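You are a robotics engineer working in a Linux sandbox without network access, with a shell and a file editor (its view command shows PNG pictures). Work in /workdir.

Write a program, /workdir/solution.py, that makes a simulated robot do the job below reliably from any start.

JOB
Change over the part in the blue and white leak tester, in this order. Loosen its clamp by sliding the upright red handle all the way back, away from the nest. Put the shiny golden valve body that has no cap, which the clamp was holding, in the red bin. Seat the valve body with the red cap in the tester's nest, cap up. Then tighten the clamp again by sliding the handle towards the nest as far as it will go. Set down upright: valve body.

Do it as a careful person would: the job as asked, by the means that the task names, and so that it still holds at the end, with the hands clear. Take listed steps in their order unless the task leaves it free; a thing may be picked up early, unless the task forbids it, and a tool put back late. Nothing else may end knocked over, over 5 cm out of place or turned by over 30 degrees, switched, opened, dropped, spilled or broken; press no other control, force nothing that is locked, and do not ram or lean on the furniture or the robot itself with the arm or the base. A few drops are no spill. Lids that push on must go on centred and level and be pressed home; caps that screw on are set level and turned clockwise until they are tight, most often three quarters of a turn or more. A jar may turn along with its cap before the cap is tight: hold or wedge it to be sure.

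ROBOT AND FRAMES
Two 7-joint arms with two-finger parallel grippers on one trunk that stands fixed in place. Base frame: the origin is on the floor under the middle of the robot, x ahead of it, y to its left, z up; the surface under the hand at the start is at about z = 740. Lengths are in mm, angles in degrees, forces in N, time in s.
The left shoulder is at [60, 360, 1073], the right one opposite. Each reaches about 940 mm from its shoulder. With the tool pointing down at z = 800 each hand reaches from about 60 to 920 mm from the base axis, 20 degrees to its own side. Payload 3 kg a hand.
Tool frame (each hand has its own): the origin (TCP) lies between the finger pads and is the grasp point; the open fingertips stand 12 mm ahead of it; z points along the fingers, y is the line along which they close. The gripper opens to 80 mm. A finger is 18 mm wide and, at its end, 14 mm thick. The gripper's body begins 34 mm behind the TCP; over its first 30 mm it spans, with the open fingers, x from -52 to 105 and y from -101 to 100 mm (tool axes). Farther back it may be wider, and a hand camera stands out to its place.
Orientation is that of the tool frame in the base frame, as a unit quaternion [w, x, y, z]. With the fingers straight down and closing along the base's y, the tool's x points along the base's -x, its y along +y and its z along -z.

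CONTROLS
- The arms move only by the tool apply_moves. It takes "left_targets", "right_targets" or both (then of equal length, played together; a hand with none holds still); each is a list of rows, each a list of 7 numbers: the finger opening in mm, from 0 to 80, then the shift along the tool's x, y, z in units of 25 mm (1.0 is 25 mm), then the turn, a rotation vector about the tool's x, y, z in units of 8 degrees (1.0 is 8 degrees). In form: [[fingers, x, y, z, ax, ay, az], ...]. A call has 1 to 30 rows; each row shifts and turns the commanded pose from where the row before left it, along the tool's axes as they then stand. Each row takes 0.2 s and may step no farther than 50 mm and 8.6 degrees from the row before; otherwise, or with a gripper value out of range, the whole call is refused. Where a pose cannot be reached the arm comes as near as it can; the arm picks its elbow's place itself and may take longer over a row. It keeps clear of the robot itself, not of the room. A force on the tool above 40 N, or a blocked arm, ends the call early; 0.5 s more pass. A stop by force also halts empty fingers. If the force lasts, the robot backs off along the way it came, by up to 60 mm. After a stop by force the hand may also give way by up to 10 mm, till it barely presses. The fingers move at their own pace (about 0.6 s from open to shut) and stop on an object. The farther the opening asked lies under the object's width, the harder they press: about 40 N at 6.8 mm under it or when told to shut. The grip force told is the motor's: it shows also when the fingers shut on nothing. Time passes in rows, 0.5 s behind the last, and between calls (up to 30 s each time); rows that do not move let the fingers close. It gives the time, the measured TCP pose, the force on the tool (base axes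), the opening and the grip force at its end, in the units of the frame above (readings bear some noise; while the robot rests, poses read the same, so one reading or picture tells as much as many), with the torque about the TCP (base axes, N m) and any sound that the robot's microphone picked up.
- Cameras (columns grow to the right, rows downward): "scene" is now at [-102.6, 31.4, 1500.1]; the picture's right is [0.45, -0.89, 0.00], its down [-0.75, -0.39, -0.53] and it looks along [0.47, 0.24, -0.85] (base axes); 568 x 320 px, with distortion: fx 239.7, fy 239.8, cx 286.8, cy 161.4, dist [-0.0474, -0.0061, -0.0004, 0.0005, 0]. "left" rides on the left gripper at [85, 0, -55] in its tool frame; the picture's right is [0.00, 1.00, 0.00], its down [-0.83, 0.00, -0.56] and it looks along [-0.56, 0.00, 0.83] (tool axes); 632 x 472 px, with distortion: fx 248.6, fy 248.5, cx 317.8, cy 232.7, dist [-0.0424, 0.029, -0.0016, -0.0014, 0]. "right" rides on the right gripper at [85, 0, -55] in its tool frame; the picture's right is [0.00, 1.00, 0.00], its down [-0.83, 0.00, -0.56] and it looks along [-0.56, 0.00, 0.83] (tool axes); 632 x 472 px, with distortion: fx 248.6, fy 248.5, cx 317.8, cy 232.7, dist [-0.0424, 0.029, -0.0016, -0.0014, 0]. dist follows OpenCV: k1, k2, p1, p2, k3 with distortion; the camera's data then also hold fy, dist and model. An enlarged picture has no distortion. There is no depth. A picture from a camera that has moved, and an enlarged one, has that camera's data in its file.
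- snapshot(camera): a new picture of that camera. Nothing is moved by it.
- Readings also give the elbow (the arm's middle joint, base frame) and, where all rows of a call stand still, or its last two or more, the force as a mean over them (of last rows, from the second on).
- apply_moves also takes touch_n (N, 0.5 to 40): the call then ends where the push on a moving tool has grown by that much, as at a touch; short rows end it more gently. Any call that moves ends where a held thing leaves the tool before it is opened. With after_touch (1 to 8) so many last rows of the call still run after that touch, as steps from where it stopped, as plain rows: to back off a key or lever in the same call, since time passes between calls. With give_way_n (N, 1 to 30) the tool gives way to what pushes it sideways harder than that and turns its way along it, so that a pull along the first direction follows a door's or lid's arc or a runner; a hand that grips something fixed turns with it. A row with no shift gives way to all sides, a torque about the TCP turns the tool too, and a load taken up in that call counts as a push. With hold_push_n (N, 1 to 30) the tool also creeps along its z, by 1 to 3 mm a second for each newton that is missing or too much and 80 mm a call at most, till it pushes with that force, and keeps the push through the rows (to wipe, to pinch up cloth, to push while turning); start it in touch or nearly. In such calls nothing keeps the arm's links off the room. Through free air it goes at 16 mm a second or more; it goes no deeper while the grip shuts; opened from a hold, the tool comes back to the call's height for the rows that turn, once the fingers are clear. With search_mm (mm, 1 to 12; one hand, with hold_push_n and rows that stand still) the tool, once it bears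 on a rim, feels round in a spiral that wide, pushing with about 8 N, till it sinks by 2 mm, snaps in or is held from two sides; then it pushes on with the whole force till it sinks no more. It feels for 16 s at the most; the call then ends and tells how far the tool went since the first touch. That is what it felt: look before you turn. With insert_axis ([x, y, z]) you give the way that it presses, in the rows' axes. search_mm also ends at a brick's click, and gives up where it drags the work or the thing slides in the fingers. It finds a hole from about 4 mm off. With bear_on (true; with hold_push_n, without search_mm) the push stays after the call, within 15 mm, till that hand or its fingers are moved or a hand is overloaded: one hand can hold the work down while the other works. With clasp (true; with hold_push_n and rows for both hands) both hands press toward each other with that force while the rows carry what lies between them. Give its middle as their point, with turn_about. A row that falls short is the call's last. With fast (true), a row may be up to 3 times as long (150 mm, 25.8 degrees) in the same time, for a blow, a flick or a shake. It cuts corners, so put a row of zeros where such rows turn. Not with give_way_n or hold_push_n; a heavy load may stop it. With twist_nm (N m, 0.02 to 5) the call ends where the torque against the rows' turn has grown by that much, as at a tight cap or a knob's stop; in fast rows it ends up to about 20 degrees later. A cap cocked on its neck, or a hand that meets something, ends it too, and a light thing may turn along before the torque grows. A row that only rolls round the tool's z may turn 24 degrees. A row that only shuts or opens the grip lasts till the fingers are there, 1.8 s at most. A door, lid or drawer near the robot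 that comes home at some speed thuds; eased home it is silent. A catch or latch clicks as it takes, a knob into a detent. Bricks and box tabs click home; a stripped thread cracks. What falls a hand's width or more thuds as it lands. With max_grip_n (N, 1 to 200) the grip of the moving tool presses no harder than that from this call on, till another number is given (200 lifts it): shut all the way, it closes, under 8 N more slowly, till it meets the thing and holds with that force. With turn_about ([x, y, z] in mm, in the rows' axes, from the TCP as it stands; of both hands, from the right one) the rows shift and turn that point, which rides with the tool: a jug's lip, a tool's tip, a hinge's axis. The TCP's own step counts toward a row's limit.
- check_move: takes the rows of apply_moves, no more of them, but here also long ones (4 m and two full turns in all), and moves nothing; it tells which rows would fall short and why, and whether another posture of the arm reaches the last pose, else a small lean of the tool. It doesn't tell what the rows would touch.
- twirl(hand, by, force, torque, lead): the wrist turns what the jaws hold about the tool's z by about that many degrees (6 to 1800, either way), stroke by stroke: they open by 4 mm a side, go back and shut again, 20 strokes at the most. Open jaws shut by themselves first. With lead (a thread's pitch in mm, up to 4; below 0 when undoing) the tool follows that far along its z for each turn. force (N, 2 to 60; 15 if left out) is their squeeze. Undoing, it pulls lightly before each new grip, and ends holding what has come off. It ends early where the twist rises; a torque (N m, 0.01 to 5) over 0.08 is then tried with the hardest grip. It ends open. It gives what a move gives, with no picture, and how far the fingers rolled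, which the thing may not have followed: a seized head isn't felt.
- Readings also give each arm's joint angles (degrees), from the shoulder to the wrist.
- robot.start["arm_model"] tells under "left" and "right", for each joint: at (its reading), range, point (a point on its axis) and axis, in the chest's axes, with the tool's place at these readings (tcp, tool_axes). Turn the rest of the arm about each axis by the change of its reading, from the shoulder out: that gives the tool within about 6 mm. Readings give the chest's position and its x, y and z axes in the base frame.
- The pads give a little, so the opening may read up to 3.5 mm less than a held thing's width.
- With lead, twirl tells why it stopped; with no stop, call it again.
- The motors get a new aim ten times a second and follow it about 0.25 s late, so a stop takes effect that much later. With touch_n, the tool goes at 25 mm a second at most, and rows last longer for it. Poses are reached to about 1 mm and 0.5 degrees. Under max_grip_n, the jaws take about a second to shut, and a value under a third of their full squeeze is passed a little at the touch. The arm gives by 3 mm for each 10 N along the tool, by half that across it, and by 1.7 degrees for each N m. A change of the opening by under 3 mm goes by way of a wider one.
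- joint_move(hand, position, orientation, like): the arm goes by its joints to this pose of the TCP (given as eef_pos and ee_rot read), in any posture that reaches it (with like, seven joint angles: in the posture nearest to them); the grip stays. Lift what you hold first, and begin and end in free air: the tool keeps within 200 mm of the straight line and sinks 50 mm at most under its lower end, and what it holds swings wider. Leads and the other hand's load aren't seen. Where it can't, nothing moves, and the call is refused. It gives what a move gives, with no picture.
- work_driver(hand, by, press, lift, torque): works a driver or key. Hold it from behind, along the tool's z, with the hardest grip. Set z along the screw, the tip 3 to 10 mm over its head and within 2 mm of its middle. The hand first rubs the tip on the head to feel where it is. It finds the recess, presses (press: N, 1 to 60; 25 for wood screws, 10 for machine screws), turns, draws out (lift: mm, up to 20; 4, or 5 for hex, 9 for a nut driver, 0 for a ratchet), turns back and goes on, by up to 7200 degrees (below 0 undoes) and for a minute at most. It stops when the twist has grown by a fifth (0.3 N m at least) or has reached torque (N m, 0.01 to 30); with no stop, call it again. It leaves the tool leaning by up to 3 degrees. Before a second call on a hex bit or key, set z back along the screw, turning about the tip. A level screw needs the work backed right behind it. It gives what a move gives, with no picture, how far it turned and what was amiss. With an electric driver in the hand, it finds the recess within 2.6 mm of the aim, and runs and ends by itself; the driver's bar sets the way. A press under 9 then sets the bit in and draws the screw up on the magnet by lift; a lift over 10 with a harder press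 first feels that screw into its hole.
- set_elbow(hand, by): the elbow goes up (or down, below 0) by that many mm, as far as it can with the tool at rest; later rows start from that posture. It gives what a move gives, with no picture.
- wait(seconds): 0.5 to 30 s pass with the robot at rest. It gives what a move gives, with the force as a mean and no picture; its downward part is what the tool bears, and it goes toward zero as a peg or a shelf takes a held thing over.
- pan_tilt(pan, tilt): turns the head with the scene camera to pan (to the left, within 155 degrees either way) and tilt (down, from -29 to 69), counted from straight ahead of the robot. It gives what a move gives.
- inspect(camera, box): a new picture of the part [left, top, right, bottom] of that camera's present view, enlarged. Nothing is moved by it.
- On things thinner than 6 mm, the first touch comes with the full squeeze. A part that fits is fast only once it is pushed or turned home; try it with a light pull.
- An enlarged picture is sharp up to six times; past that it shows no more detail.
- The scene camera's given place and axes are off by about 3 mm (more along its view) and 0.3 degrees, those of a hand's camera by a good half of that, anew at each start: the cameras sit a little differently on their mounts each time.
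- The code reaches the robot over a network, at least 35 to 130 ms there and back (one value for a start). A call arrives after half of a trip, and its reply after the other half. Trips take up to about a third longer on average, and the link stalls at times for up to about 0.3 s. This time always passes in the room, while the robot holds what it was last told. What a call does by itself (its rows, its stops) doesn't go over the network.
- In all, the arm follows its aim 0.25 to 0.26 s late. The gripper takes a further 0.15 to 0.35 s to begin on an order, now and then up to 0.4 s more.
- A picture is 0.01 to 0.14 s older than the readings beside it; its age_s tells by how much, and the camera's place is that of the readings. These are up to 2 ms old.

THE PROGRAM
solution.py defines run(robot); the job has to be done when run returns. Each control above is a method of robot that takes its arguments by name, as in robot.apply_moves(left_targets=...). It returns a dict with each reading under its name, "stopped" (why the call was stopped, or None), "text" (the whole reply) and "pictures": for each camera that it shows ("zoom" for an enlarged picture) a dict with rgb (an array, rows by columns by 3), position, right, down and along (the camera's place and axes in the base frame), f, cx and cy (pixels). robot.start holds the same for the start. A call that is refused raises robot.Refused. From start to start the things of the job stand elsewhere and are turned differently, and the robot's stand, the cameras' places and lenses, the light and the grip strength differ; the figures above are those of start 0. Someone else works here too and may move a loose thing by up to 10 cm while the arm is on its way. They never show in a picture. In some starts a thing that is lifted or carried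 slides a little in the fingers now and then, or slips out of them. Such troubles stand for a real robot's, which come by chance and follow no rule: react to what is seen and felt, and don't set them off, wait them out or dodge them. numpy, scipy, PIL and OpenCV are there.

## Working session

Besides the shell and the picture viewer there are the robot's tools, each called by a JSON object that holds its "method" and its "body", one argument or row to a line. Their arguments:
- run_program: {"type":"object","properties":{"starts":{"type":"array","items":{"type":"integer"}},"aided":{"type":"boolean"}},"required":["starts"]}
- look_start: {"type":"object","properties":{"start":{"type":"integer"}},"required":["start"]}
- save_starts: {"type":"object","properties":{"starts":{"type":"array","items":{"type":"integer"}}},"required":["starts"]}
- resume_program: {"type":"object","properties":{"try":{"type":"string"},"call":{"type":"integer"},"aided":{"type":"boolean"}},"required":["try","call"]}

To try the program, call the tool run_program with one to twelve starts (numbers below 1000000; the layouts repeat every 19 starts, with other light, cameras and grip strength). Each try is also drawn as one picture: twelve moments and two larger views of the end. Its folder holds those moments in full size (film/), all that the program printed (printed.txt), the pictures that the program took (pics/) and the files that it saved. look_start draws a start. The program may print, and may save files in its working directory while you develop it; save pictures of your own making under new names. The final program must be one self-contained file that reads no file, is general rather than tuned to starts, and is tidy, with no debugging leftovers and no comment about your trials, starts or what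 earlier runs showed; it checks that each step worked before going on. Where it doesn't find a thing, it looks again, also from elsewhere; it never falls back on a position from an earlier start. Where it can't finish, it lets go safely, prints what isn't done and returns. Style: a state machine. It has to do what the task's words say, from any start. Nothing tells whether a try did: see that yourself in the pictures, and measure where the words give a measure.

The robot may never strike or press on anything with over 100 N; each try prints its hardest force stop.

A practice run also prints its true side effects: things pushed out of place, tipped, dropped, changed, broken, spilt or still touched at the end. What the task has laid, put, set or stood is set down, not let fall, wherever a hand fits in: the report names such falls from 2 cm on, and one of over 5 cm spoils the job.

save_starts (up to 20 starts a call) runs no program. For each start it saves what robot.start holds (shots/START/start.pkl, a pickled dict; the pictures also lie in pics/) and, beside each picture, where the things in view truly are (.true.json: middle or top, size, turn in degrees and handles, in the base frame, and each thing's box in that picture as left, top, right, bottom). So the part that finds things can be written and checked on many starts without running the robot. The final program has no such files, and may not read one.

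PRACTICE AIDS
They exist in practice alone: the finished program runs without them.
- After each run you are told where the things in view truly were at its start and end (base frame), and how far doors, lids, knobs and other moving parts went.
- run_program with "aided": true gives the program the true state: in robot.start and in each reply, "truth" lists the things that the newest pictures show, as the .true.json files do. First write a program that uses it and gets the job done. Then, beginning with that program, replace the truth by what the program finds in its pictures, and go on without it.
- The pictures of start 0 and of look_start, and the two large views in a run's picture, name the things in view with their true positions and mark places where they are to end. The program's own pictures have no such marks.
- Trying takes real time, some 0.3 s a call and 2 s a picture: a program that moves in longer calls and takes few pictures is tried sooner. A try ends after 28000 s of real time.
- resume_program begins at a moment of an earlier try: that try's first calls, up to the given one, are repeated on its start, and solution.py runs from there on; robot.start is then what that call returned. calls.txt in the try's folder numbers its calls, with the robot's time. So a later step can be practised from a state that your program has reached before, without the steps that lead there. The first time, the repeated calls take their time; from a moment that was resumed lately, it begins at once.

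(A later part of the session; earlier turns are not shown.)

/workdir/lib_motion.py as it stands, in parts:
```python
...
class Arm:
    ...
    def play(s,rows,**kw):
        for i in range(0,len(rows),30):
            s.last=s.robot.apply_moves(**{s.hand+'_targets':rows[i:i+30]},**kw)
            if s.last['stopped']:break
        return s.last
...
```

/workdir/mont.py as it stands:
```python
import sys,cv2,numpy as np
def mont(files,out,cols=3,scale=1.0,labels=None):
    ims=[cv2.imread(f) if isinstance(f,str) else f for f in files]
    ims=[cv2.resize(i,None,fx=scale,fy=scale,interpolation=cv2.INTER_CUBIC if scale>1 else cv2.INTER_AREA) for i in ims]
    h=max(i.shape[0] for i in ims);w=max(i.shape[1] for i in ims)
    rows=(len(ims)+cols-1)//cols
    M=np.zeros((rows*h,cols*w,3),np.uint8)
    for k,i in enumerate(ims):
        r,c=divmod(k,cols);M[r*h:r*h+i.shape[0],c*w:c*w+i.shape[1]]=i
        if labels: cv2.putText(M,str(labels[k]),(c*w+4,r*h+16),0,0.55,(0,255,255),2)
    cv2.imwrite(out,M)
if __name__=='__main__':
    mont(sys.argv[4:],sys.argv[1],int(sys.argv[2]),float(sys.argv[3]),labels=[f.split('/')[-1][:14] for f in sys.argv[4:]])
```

{"method": "run_program", "body": {
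  "starts": [1],
  "aided": true
}}

```text
start 1: the program ran to its end; ended at 60 s after 62 calls; force stops 0; side effects: capped body/cap is still touched; picture: runs/003_start1/film.png
truly, at the start (base frame, mm): tester clamp middle [740.0, 45.0, 811.0], slid to 27.0 (shut 0.0, open 35.0); cracked valve body middle [740.0, 135.0, 795.0], turned -90.0 degrees; scrap bin middle [396.0, -59.0, 770.0], turned 19.0 degrees; capped valve body middle [400.0, 80.0, 767.0], turned -90.0 degrees; leak tester nest top [740.0, 135.0, 768.0], turned -90.0 degrees; finished parts tray middle [555.0, 200.0, 750.0], turned -90.0 degrees; brass valve blank middle [595.0, 400.0, 771.0], turned -88.0 degrees; rework bin middle [530.0, -250.0, 770.0], turned -88.0 degrees; press ram middle [800.0, -190.0, 966.0], slid to 0.0 (shut 0.0, open 42.0); press lever middle [812.0, -240.0, 1095.0], turned to -0.0 degrees (shut 0.0, open 100.0); brass valve blank middle [525.0, 470.0, 771.0], turned -96.0 degrees; red dust cap middle [400.0, 74.0, 791.0], turned -90.0 degrees; blank tray middle [560.0, 470.0, 750.0], turned -90.0 degrees; marking punch middle [800.0, -190.0, 867.0], slid to -0.0 (shut 0.0, open 5.0); air valve lever middle [850.0, 124.0, 924.0], turned to 0.0 degrees (shut 0.0, open 90.0); bench scale tare button middle [739.0, 425.0, 759.0], slid to -0.0 (shut 0.0, open 2.0)
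truly, at the end (base frame, mm): tester clamp middle [740.0, 18.0, 811.0], slid to -0.0 (shut 0.0, open 35.0); cracked valve body middle [395.0, -53.0, 771.0], turned -90.0 degrees; scrap bin middle [396.0, -59.0, 770.0], turned 19.0 degrees; capped valve body middle [401.0, 81.0, 777.0], turned -91.0 degrees; leak tester nest top [740.0, 135.0, 768.0], turned -90.0 degrees; red dust cap middle [401.0, 75.0, 801.0], turned -91.0 degrees; finished parts tray middle [555.0, 200.0, 750.0], turned -90.0 degrees; rework bin middle [530.0, -250.0, 770.0], turned -88.0 degrees; press ram middle [800.0, -190.0, 966.0], slid to 0.0 (shut 0.0, open 42.0); press lever middle [812.0, -240.0, 1095.0], turned to -0.0 degrees (shut 0.0, open 100.0); marking punch middle [800.0, -190.0, 867.0], slid to -0.0 (shut 0.0, open 5.0); brass valve blank middle [595.0, 400.0, 771.0], turned -88.0 degrees; sponge middle [530.0, -430.0, 756.0]; brass valve blank middle [525.0, 470.0, 771.0], turned -96.0 degrees; blank tray middle [560.0, 470.0, 750.0], turned -90.0 degrees; test button middle [850.0, 30.0, 897.0], slid to -0.0 (shut 0.0, open 4.0)
truly, parts that move: tester clamp slides from 0 (shut) to 35 (open) mm: 27 at the start, -0 to 27 on the way, -0 at the end; press ram slides from 0 (shut) to 42 (open) mm: 0 at the start, 0 to 0 on the way, 0 at the end; press lever turns from 0 (shut) to 100 (open) degrees: -0 at the start, -0 to -0 on the way, -0 at the end; marking punch slides from 0 (shut) to 5 (open) mm: -0 at the start, -0 to -0 on the way, -0 at the end; air valve lever turns from 0 (shut) to 90 (open) degrees: 0 at the start, 0 to 0 on the way, 0 at the end; bench scale tare button slides from 0 (shut) to 2 (open) mm: -0 at the start, -0 to -0 on the way, -0 at the end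; test button slides from 0 (shut) to 4 (open) mm: -0 at the start, -0 to -0 on the way, -0 at the end; brush switch turns from -30 (shut) to 30 (open) degrees: -30 at the start, -30 to -30 on the way, -30 at the end
53.0, 771.0], 'yaw': -90.0, 'tilt': 0}
   TRUTH {'name': 'capped valve body', 'centre': [400.0, 80.0, 767.0], 'yaw': -90.0, 'tilt': 0}
   TRUTH {'name': 'red dust cap', 'centre': [400.0, 74.0, 791.0], 'yaw': -90.0, 'tilt': 0}
left go [690.  65. 898.] at [690.8  65.2 896.4] angerr 0.9 F [-0.2, 0.5, -0.4] w 79.8 0.1 stop None t 50.0
   TRUTH {'name': 'tester clamp', 'centre': [740.0, 18.0, 811.0], 'now': -0.0}
   TRUTH {'name': 'cracked valve body', 'centre': [395.0, -53.0, 771.0], 'yaw': -90.0, 'tilt': 0}
   TRUTH {'name': 'capped valve body', 'centre': [400.0, 80.0, 767.0], 'yaw': -90.0, 'tilt': 0}
   TRUTH {'name': 'red dust cap', 'centre': [400.0, 74.0, 791.0], 'yaw': -90.0, 'tilt': 0}
left go [400.  74. 895.] at [399.5  76.6 896.9] angerr 0.71 F [0.5, -0.1, 0.1] w 59.5 0.2 stop None t 52.4
left go [400.  74. 825.] at [400.1  73.2 823.9] angerr 0.47 F [-0.2, 0.3, -0.1] w 59.5 0.0 stop None t 53.5
left go [400.  74. 825.] at [400.   73.6 825.7] angerr 0.11 F [-0.1, 1.2, 0.0] w 59.5 0.1 stop None t 54.3
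left go [400.  74. 825.] at [399.9  74.3 824.4] angerr 0.11 F [0.7, 0.5, -0.9] w 59.5 0.1 stop None t 55.0
   TRUTH {'name': 'tester clamp', 'centre': [740.0, 18.0, 811.0], 'now': -0.0}
   TRUTH {'name': 'cracked valve body', 'centre': [395.0, -53.0, 771.0], 'yaw': -90.0, 'tilt': 0}
   TRUTH {'name': 'capped valve body', 'centre': [400.0, 80.0, 767.0], 'yaw': -90.0, 'tilt': 0}
   TRUTH {'name': 'red dust cap', 'centre': [400.0, 74.0, 791.0], 'yaw': -90.0, 'tilt': 0}
left go [400.  74. 795.] at [399.7  73.7 795.4] angerr 0.11 F [0.1, 0.3, -0.6] w 59.5 0.1 stop None t 56.8
left grip 0 -> 24.1 32.0 [0.2, 0.2, -0.4] None
   TRUTH {'name': 'tester clamp', 'centre': [740.0, 18.0, 811.0], 'now': -0.0}
   TRUTH {'name': 'cracked valve body', 'centre': [395.0, -53.0, 771.0], 'yaw': -90.0, 'tilt': 0}
   TRUTH {'name': 'capped valve body', 'centre': [400.0, 80.0, 767.0], 'yaw': -90.0, 'tilt': 0}
   TRUTH {'name': 'red dust cap', 'centre': [400.0, 74.0, 791.0], 'yaw': -90.0, 'tilt': 0}
left go [400.  74. 805.] at [400.6  74.8 805.5] angerr 0.36 F [-0.2, 0.2, -4.7] w 24.1 32.2 stop None t 59.2
[-0.1, -0.9, -3.0]
   TRUTH {'name': 'tester clamp', 'centre': [740.0, 18.0, 811.0], 'now': -0.0}
   TRUTH {'name': 'cracked valve body', 'centre': [395.0, -53.0, 771.0], 'yaw': -90.0, 'tilt': 0}
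   TRUTH {'name': 'capped valve body', 'centre': [401.0, 81.0, 777.0], 'yaw': -91.0, 'tilt': 0}
   TRUTH {'name': 'red dust cap', 'centre': [401.0, 75.0, 801.0], 'yaw': -91.0, 'tilt': 0}
```

```bash
cd /workdir; grep -v -e "capped valve body', 'centre': \[400.0, 80.0, 767" -e "dust cap', 'centre': \[400.0, 74.0, 791" runs/003_start1/printed.txt | head -95 | cut -c1-170; ls runs/003_start1/pics/*.png | xargs -n1 basename | tr '\n' ' '
```

```text
left go [712.6   4.  921.2] at [711.1   3.9 921.3] angerr 0.33 F [0.1, 0.2, 0.4] w 50.0 0.1 stop None t 2.4
left go [740.   4. 846.] at [741.6   4.2 846.2] angerr 0.33 F [-0.3, -0.2, -0.6] w 50.0 0.0 stop None t 4.1
left go [740.   4. 846.] at [739.    3.7 846.3] angerr 0.33 F [0.2, 0.3, -0.2] w 50.0 0.1 stop None t 4.8
left go [740.   4. 846.] at [740.3   3.8 845.3] angerr 0.37 F [-0.3, 0.0, 0.0] w 50.0 0.0 stop None t 5.6
   TRUTH {'name': 'tester clamp', 'centre': [740.0, 45.0, 811.0], 'now': 27.0}
   TRUTH {'name': 'cracked valve body', 'centre': [740.0, 135.0, 795.0], 'yaw': -90.0, 'tilt': 0}
left grip 0 -> 22.0 32.1 [-0.2, 0.5, 0.2] None
   TRUTH {'name': 'tester clamp', 'centre': [740.0, 45.0, 811.0], 'now': 26.8}
   TRUTH {'name': 'cracked valve body', 'centre': [740.0, 135.0, 795.0], 'yaw': -90.0, 'tilt': 0}
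0 [740.0, 1.5, 845.5] [0.6, 1.8, -0.3] [-0.1, 0.12, -0.13] None head pan, tilt: [12.8, 49.7]
1 [740.4, -3.6, 845.3] [-0.9, 2.6, 0.3] [0.08, -0.2, 0.2] None head pan, tilt: [12.8, 49.7]
2 [740.3, -7.7, 845.3] [-0.5, 2.4, -1.2] [0.08, -0.08, 0.14] None head pan, tilt: [12.8, 49.7]
3 [740.2, -11.7, 845.4] [-1.7, 2.5, -0.1] [-0.16, 0.13, -0.1] None head pan, tilt: [12.8, 49.7]
4 [740.1, -15.5, 845.4] [0.8, 1.2, 0.7] [-0.12, 0.25, -0.11] None head pan, tilt: [12.8, 49.7]
5 [740.0, -19.8, 845.3] [-1.7, 1.5, 0.0] [-0.03, -0.1, 0.14] None head pan, tilt: [12.8, 49.7]
6 [740.2, -23.2, 845.5] [-1.9, 2.2, 0.3] [-0.35, 0.22, -0.2] None head pan, tilt: [12.8, 49.7]
7 [740.3, -23.2, 845.5] [-5.7, 13.3, 3.4] [-0.35, 0.13, -0.18] None head pan, tilt: [12.8, 49.7]
   TRUTH {'name': 'tester clamp', 'centre': [740.0, 18.0, 811.0], 'now': -0.0}
   TRUTH {'name': 'cracked valve body', 'centre': [740.0, 135.0, 795.0], 'yaw': -90.0, 'tilt': 0}
left grip 50 -> 49.9 0.0 [-0.6, 0.0, 0.2] None
left go [712.6 -23.  921.2] at [713.5 -27.8 921.8] angerr 0.59 F [-0.1, -0.3, 0.1] w 49.9 0.1 stop None t 19.4
left go [740. 129. 903.] at [737.7 127.5 901.1] angerr 0.34 F [0.0, 0.8, 0.3] w 44.9 0.1 stop None t 21.7
   TRUTH {'name': 'tester clamp', 'centre': [740.0, 18.0, 811.0], 'now': -0.0}
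   TRUTH {'name': 'cracked valve body', 'centre': [740.0, 135.0, 795.0], 'yaw': -90.0, 'tilt': 0}
left go [740. 129. 843.] at [740.  129.  845.1] angerr 0.23 F [-0.5, 0.0, 0.7] w 44.9 0.2 stop None t 22.7
left go [740. 129. 843.] at [740.3 130.6 841.9] angerr 0.26 F [-0.3, -0.5, 1.6] w 44.9 0.1 stop None t 24.2
left go [740. 129. 843.] at [740.9 128.5 842.7] angerr 0.36 F [0.4, 0.7, -0.3] w 44.9 0.0 stop None t 24.9
left go [740. 129. 823.] at [739.6 129.5 823.9] angerr 0.36 F [0.3, 0.8, 0.9] w 44.9 0.0 stop None t 26.3
left go [740. 129. 823.] at [740.3 128.3 822.6] angerr 0.26 F [-0.8, -0.1, -0.5] w 44.9 0.1 stop None t 27.1
left go [740. 129. 823.] at [739.7 129.5 822.7] angerr 0.49 F [-0.6, -0.5, -0.5] w 44.9 0.1 stop None t 27.8
   TRUTH {'name': 'tester clamp', 'centre': [740.0, 18.0, 811.0], 'now': -0.0}
   TRUTH {'name': 'cracked valve body', 'centre': [740.0, 135.0, 795.0], 'yaw': -90.0, 'tilt': 0}
left grip 0 -> 17.4 31.7 [1.1, -0.3, 0.4] None
   TRUTH {'name': 'tester clamp', 'centre': [740.0, 18.0, 811.0], 'now': -0.0}
   TRUTH {'name': 'cracked valve body', 'centre': [740.0, 135.0, 795.0], 'yaw': -90.0, 'tilt': 0}
left go [740. 129. 843.] at [739.8 128.9 842.6] angerr 0.41 F [-0.4, -0.1, -3.1] w 17.4 32.1 stop None t 30.8
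clock: 31.8
left_eef_pos: [739.9, 128.9, 842.7]
left_ee_rot: [-0.002, -0.003, 1.0, 0.0]
left_wrist_force: [0.1, 0.0, -2.9]
left_mean force: [-0.11, 0.0, -2.72]
left_torque: [-0.03, 0.02, -0.01]
left_width: 17.4
left_grip_force: 32.4
left_joint angles: [11.6, 46.2, 9.1, 84.2, -8.3, 50.4, 23.5]
left_elbow: [335.8, 289.7, 1232.1]
right_eef_pos: [497.1, -182.1, 1063.0]
right_ee_rot: [0.0, 0.0, 1.0, 0.0]
right_wrist_force: [0.0, -0.3, 0.7]
right_mean force: [-0.05, 0.18, 0.0]
right_torque: [-0.02, -0.01, 0.0]
right_width: 79.8
right_grip_force: 0.1
right_joint angles: [15.1, -12.5, 6.8, 133.7, 1.7, 58.7, 20.8]
right_elbow: [68.0, -349.6, 1402.7]
chest position: [0.1, -0.1, 1073.0]
chest axes: [[1.0, 0.0, -0.0001], [0.0, 1.0, 0.0], [0.0001, 0.0, 1.0]]
head pan, tilt: [12.8, 49.7]
   TRUTH {'name': 'tester clamp', 'centre': [740.0, 18.0, 811.0], 'now': -0.0}
   TRUTH {'name': 'cracked valve body', 'centre': [740.0, 135.0, 815.0], 'yaw': -90.0, 'tilt': 1}
left go [740. 129. 903.] at [739.5 129.5 902.8] angerr 0.28 F [0.8, 0.2, -2.7] w 17.4 32.0 stop None t 33.2
left go [640. 129. 903.] at [641.  129.3 902.5] angerr 0.32 F [0.5, 0.8, -2.5] w 17.4 32.4 stop None t 34.8
   TRUTH {'name': 'tester clamp', 'centre': [740.0, 18.0, 811.0], 'now': -0.0}
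   TRUTH {'name': 'cracked valve body', 'centre': [641.0, 135.0, 875.0], 'yaw': -90.0, 'tilt': 1}
left go [396. -59. 900.] at [397.2 -60.9 898.3] angerr 0.11 F [0.5, 0.0, -3.3] w 17.4 31.7 stop None t 39.3
   TRUTH {'name': 'tester clamp', 'centre': [740.0, 18.0, 811.0], 'now': -0.0}
   TRUTH {'name': 'cracked valve body', 'centre': [397.0, -55.0, 871.0], 'yaw': -90.0, 'tilt': 1}
left go [396. -59. 815.] at [397.  -58.4 815.1] angerr 0.36 F [-0.3, -0.6, -3.0] w 17.4 32.1 stop None t 40.9
left go [396. -59. 790.] at [395.3 -58.7 798.8] angerr 0.0 F [0.0, 0.0, -1.8] w 17.4 31.9 stop stopped in row 6 (left hand): the force on the tool changed by as much as w
   TRUTH {'name': 'tester clamp', 'centre': [740.0, 18.0, 811.0], 'now': -0.0}
   TRUTH {'name': 'cracked valve body', 'centre': [396.0, -53.0, 771.0], 'yaw': -90.0, 'tilt': 1}
left grip 40 -> 39.6 0.0 [0.4, -0.3, 1.3] None
left go [396. -59. 900.] at [396.3 -59.7 899.6] angerr 0.11 F [1.3, 0.4, -0.4] w 39.6 0.1 stop None t 45.5
   TRUTH {'name': 'tester clamp', 'centre': [740.0, 18.0, 811.0], 'now': -0.0}
   TRUTH {'name': 'cracked valve body', 'centre': [395.0, -53.0, 771.0], 'yaw': -90.0, 'tilt': 0}
left go [710. 115. 888.] at [708.8 115.8 890. ] angerr 0.28 F [0.6, -0.6, 0.1] w 79.8 0.1 stop None t 47.9
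   TRUTH {'name': 'tester clamp', 'centre': [740.0, 18.0, 811.0], 'now': -0.0}
   TRUTH {'name': 'cracked valve body', 'centre': [395.0, -53.0, 771.0], 'yaw': -90.0, 'tilt': 0}
left go [690.  65. 898.] at [690.8  65.2 896.4] angerr 0.9 F [-0.2, 0.5, -0.4] w 79.8 0.1 stop None t 50.0
   TRUTH {'name': 'tester clamp', 'centre': [740.0, 18.0, 811.0], 'now': -0.0}
   TRUTH {'name': 'cracked valve body', 'centre': [395.0, -53.0, 771.0], 'yaw': -90.0, 'tilt': 0}
left go [400.  74. 895.] at [399.5  76.6 896.9] angerr 0.71 F [0.5, -0.1, 0.1] w 59.5 0.2 stop None t 52.4
left go [400.  74. 825.] at [400.1  73.2 823.9] angerr 0.47 F [-0.2, 0.3, -0.1] w 59.5 0.0 stop None t 53.5
left go [400.  74. 825.] at [400.   73.6 825.7] angerr 0.11 F [-0.1, 1.2, 0.0] w 59.5 0.1 stop None t 54.3
left go [400.  74. 825.] at [399.9  74.3 824.4] angerr 0.11 F [0.7, 0.5, -0.9] w 59.5 0.1 stop None t 55.0
   TRUTH {'name': 'tester clamp', 'centre': [740.0, 18.0, 811.0], 'now': -0.0}
   TRUTH {'name': 'cracked valve body', 'centre': [395.0, -53.0, 771.0], 'yaw': -90.0, 'tilt': 0}
left go [400.  74. 795.] at [399.7  73.7 795.4] angerr 0.11 F [0.1, 0.3, -0.6] w 59.5 0.1 stop None t 56.8
left grip 0 -> 24.1 32.0 [0.2, 0.2, -0.4] None
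   TRUTH {'name': 'tester clamp', 'centre': [740.0, 18.0, 811.0], 'now': -0.0}
   TRUTH {'name': 'cracked valve body', 'centre': [395.0, -53.0, 771.0], 'yaw': -90.0, 'tilt': 0}
left go [400.  74. 805.] at [400.6  74.8 805.5] angerr 0.36 F [-0.2, 0.2, -4.7] w 24.1 32.2 stop None t 59.2
[-0.1, -0.9, -3.0]
   TRUTH {'name': 'tester clamp', 'centre': [740.0, 18.0, 811.0], 'now': -0.0}
   TRUTH {'name': 'cracked valve body', 'centre': [395.0, -53.0, 771.0], 'yaw': -90.0, 'tilt': 0}
000_left.png 000_right.png 000_scene.png 006_left.png 008_left.png 018_left.png 023_left.png 031_left.png 034_left.png 037_left.png 041_left.png 043_zoom.png 045_left.png 049_left.png 052_left.png 055_left.png 056_zoom.png 058_left.png 059_zoom.png 065_left.png 068_left.png 072_left.png 
```

```bash
cd /workdir; P=runs/003_start1/pics; python3 -c "
from mont import mont
import cv2
P='$P'
L=['008_left','031_left','037_left','041_left','049_left','056_zoom','059_zoom','065_left','072_left']
mont([cv2.imread(f'{P}/{s}.png')[::-1,::-1].copy() for s in L],'v/a.png',3,1,L)
"
```

```text
(no output)
```

View /workdir/v/a.png

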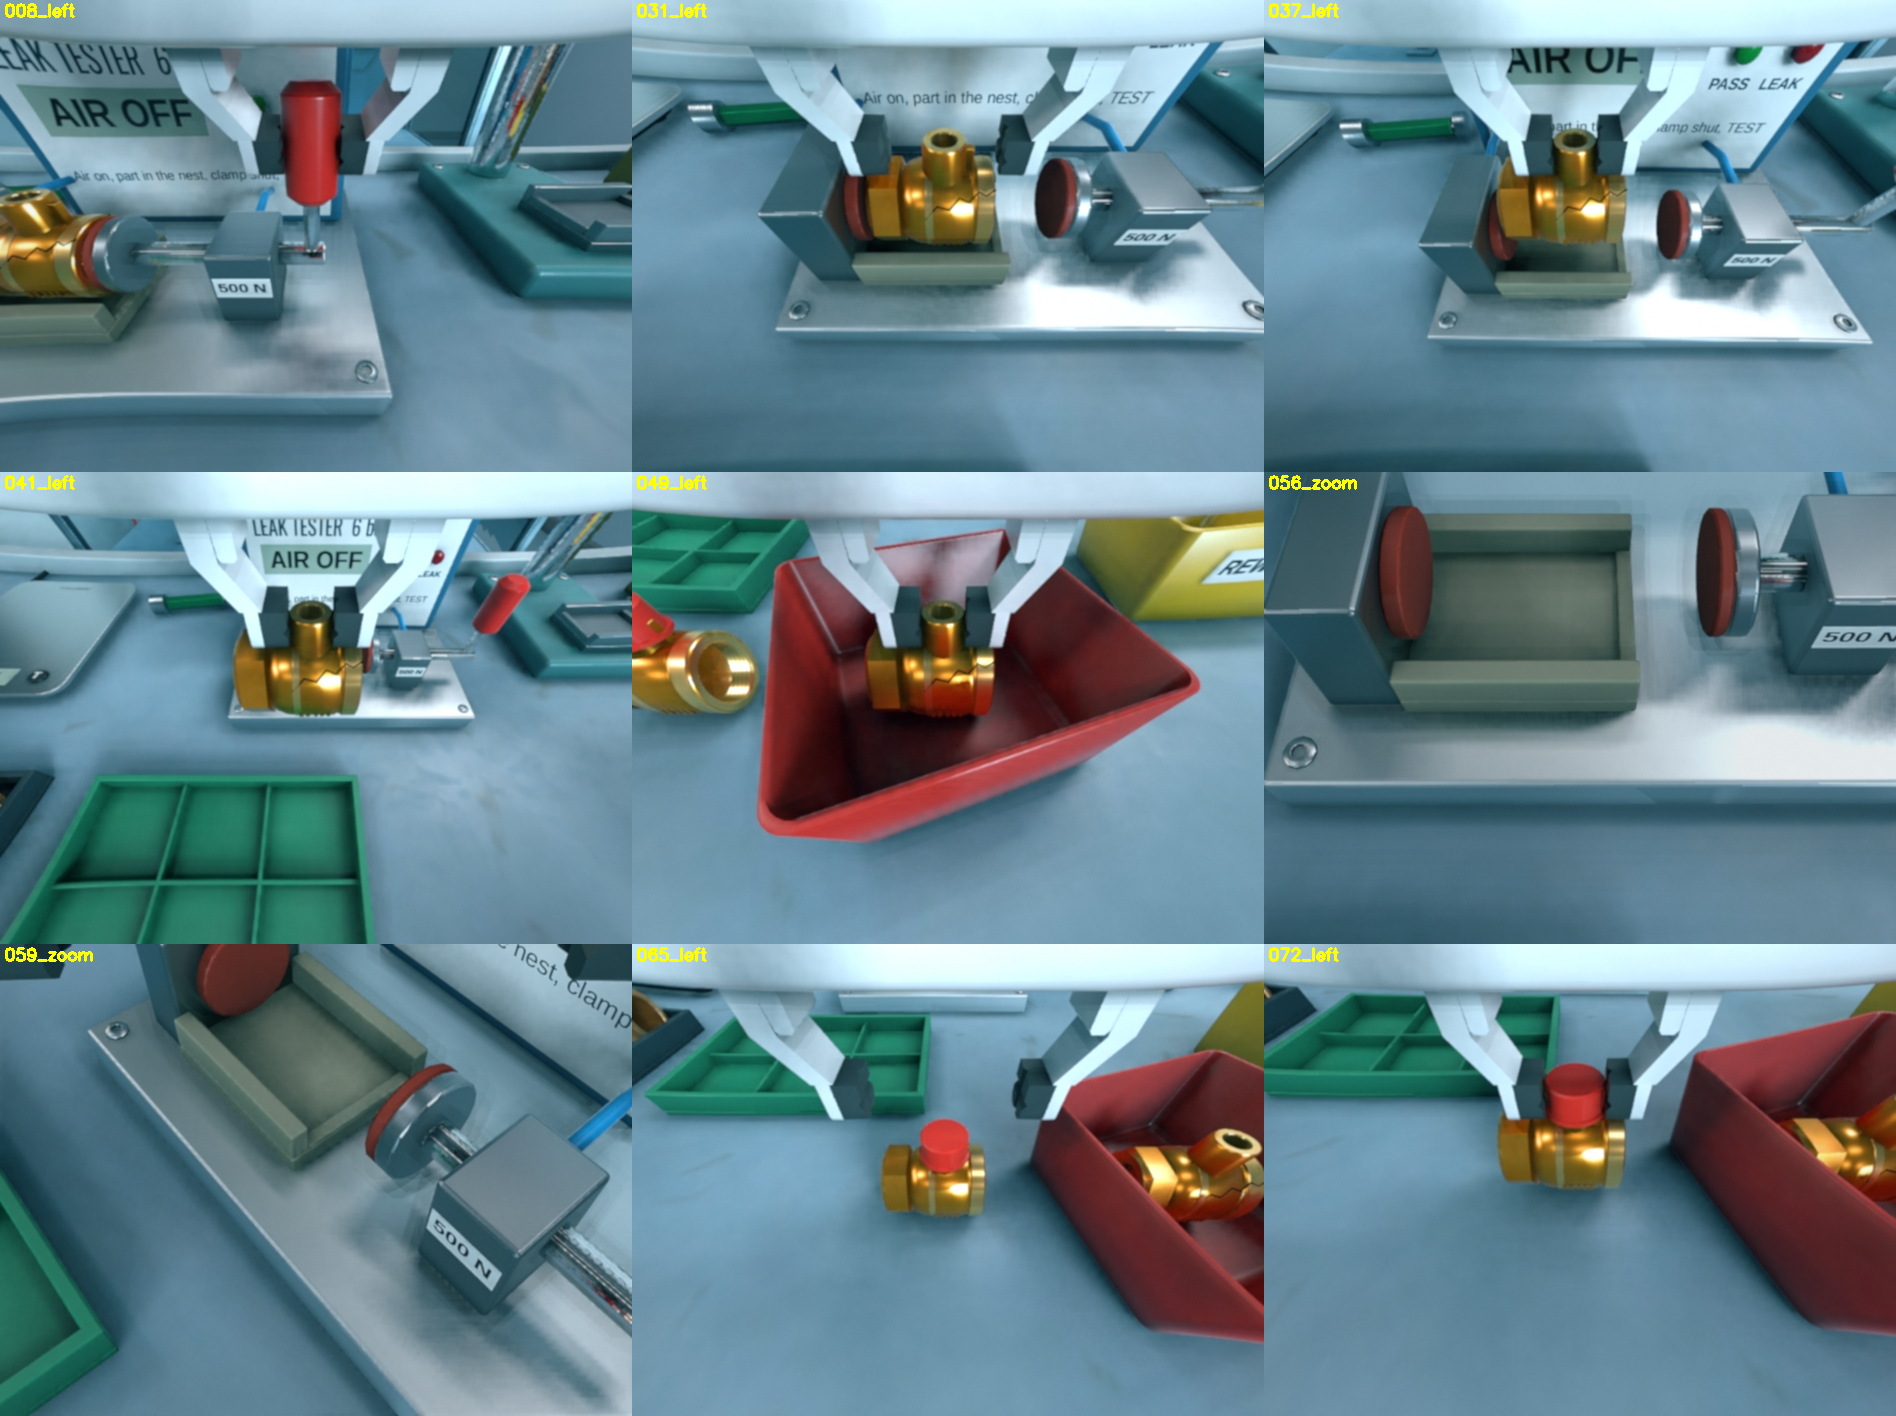

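```bash
cd /workdir; cat > lib2.py <<'E'
import numpy as np, pickle
from scipy.spatial.transform import Rotation as Rot
DOWN=np.array([[-1.,0,0],[0,1,0],[0,0,-1]])
def rot(axis,deg):
    a=np.zeros(3);a['xyz'.index(axis)]=np.radians(deg);return Rot.from_rotvec(a).as_matrix()
class Arm:
    def __init__(s,robot,hand):
        s.robot=robot;s.hand=hand;s.last=robot.start;s.w=min(80.,s.last[hand+'_width'])
        if s.last[hand+'_grip_force']>5:s.w=0
    def pose(s):
        q=s.last[s.hand+'_ee_rot']
        return np.array(s.last[s.hand+'_eef_pos'],float),Rot.from_quat([q[1],q[2],q[3],q[0]]).as_matrix()
    def rows(s,way,w=None,step=40,turn=8):
        p0,R0=s.pose();out=[]
        if w is not None:s.w=w
        for p,R in way:
            p=np.array(p,float)
            rv=Rot.from_matrix(R0.T@R).as_rotvec()
            n=max(1,int(np.ceil(max(np.linalg.norm(p-p0)/step,np.degrees(np.linalg.norm(rv))/turn))))
            Rk=R0
            for k in range(n):
                d=Rk.T@(p-p0)/n
                out.append([float(s.w)]+list(map(float,d/25))+list(map(float,np.degrees(rv)/n/8)))
                Rk=Rk@Rot.from_rotvec(rv/n).as_matrix()
            p0,R0=p,R
        return out
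    def play(s,rows,**kw):
        for i in range(0,len(rows),30):
            s.last=s.robot.apply_moves(**{s.hand+'_targets':rows[i:i+30]},**kw)
            if s.last['stopped']:break
        return s.last
    def path(s,way,w=None,step=40,settle=2,**kw):
        rows=s.rows(way,w,step)+[[float(s.w)]+[0]*6]*settle
        r=s.play(rows,**kw)
        pp,RR=s.pose();p,R=way[-1]
        print('t%.1f'%r['clock'],s.hand[0],'go',np.round(p,1),'err',(pp-p).round(1),round(np.degrees(Rot.from_matrix(RR.T@R).magnitude()),2),'F',r.get(s.hand+'_mean force',r[s.hand+'_wrist_force']),'w',r[s.hand+'_width'],r[s.hand+'_grip_force'],r['stopped'] or '',r.get('sound',''))
        return r
    def go(s,p,R,w=None,step=40,**kw):return s.path([(np.array(p,float),R)],w,step,**kw)
    def grip(s,w,**kw):
        s.w=w
        r=s.play([[float(w),0,0,0,0,0,0]],**kw)
        print(s.hand,'grip',w,'->',r[s.hand+'_width'],r[s.hand+'_grip_force'],r[s.hand+'_wrist_force'],r['stopped'])
        return r
class Log:
    def __init__(s,robot):s.robot=robot;s.T={};s.shots=[];s.upd(robot.start)
    def upd(s,r):
        for t in r.get('truth',[]):
            n=t['name']
            if n in s.T and n in('scrap bin','capped valve body','cracked valve body','tester clamp'):
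                o=s.T[n]
                if any(o.get(k)!=t.get(k) for k in('centre','yaw','tilt')):print('      ',n,{k:v for k,v in t.items() if k in('centre','now','yaw','tilt')})
            s.T[n]=t
    def shot(s,tag,arm,cam='left',box=None):
        r=s.robot.inspect(camera=cam,box=box) if box else s.robot.snapshot(camera=cam)
        s.upd(r);p=dict(r['pictures']['zoom' if box else cam])
        s.shots.append(dict(tag=tag,pic=p,truth=dict(s.T),tcp=arm.pose(),width=arm.last[arm.hand+'_width']))
        return p
    def c(s,n):return np.array(s.T[n].get('centre',s.T[n].get('top')),float)
    def save(s):pickle.dump(s.shots,open('shots.pkl','wb'))
E
cat > solution.py <<'E'
exec(open('/workdir/lib2.py').read())
def run(robot):
    G=Log(robot)
    try: job(robot,G)
    finally: G.save()
def slide(L,G,d):
    n=G.c('leak tester nest');h=n+[0,-158+G.T['tester clamp']['now'],82]
    Rh=rot('y',-25)@DOWN
    L.path([(h+[-30,0,70],Rh)],50)
    L.go(h,Rh,step=20)
    G.shot('handle',L)
    L.grip(0)
    r=L.go(h+[0,d*40,0],Rh,step=4,touch_n=12,settle=0)
    G.shot('slid',L)
    L.grip(50)
    p,_=L.pose()
    L.go(p+[-30,0,70],Rh)
def pick(L,G,name,dz):
    for k in range(4):
        c=G.c(name);R=rot('z',G.T[name]['yaw']+90)@DOWN
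        s=c+R[:,1]*-6+[0,0,dz]
        L.go(s+[0,0,80],R,50)
        G.shot('over '+name,L)
        if np.linalg.norm(G.c(name)-c)>2:continue
        L.go(s+[0,0,25],R,step=25)
        G.shot('near '+name,L)
        if np.linalg.norm(G.c(name)-c)>2:continue
        L.go(s,R,step=8,touch_n=8)
        G.shot('at '+name,L)
        if np.linalg.norm(G.c(name)-c)>2:
            L.go(s+[0,0,80],R);continue
        L.grip(0)
        r=L.go([s[0],s[1],875],R,step=15)
        G.shot('held '+name,L)
        return not r['stopped']
def lost(L,G):
    print(L.last['text'][-300:])
    G.shot('lost',L);L.robot.wait(seconds=1);G.shot('lost',L);G.shot('lost',L,'scene')
    p,R=L.pose();L.go(p+[0,0,100],R,80);G.shot('lost',L)
def job(robot,G):
    L=Arm(robot,'left');Rr=Arm(robot,'right')
    Rr.go([400,-480,1120],DOWN)
    L.last=Rr.last
    L.go([520,60,1080],rot('y',10)@DOWN)
    G.shot('survey',L)
    n=G.c('leak tester nest')
    L.go(n+[-50,-45,170],DOWN)
    G.shot('tester',L)
    slide(L,G,-1)
    if not pick(L,G,'cracked valve body',28):return lost(L,G)
    p,R=L.pose()
    if L.go(p+[-100,0,0],R,step=25)['stopped']:return lost(L,G)
    for k in range(3):
        b=G.c('scrap bin')
        t=np.array([b[0],b[1]-6,875]);d=t[:2]-[60,360];ex=np.linalg.norm(d)-780
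        if ex>0:t[:2]-=d/np.linalg.norm(d)*ex
        if L.go(t,DOWN,step=25)['stopped']:return lost(L,G)
        G.shot('over bin',L)
        if np.linalg.norm(G.c('scrap bin')-b)<3:break
    if L.go([t[0],t[1],815],DOWN,step=15)['stopped']:return lost(L,G)
    L.go([t[0],t[1],788],DOWN,step=3,touch_n=4,settle=0)
    L.grip(40)
    L.go([t[0],t[1],900],DOWN,step=25)
    G.shot('in bin',L)
    L.go(n+[-20,-20,130],DOWN,80)
    G.shot('empty nest',L)
    if not pick(L,G,'capped valve body',29):return lost(L,G)
    if L.go([n[0]-80,n[1]-6,875],DOWN,step=25)['stopped']:return lost(L,G)
    G.shot('carried',L)
    if L.go([n[0],n[1]-6,875],DOWN,step=25)['stopped']:return lost(L,G)
    G.shot('over nest',L)
    off=G.c('capped valve body')-n
    if L.go([n[0]-off[0],n[1]-6-off[1],848],DOWN,step=15)['stopped']:return lost(L,G)
    L.go([n[0]-off[0],n[1]-6-off[1],815],DOWN,step=3,touch_n=4,settle=0)
    G.shot('seated',L)
    L.grip(45)
    L.go(n+[0,-6,130],DOWN,step=25)
    G.shot('released',L)
    slide(L,G,1)
    L.go(n+[-50,-45,170],DOWN,80)
    G.shot('end',L)
E
```

```text
(no output)
```

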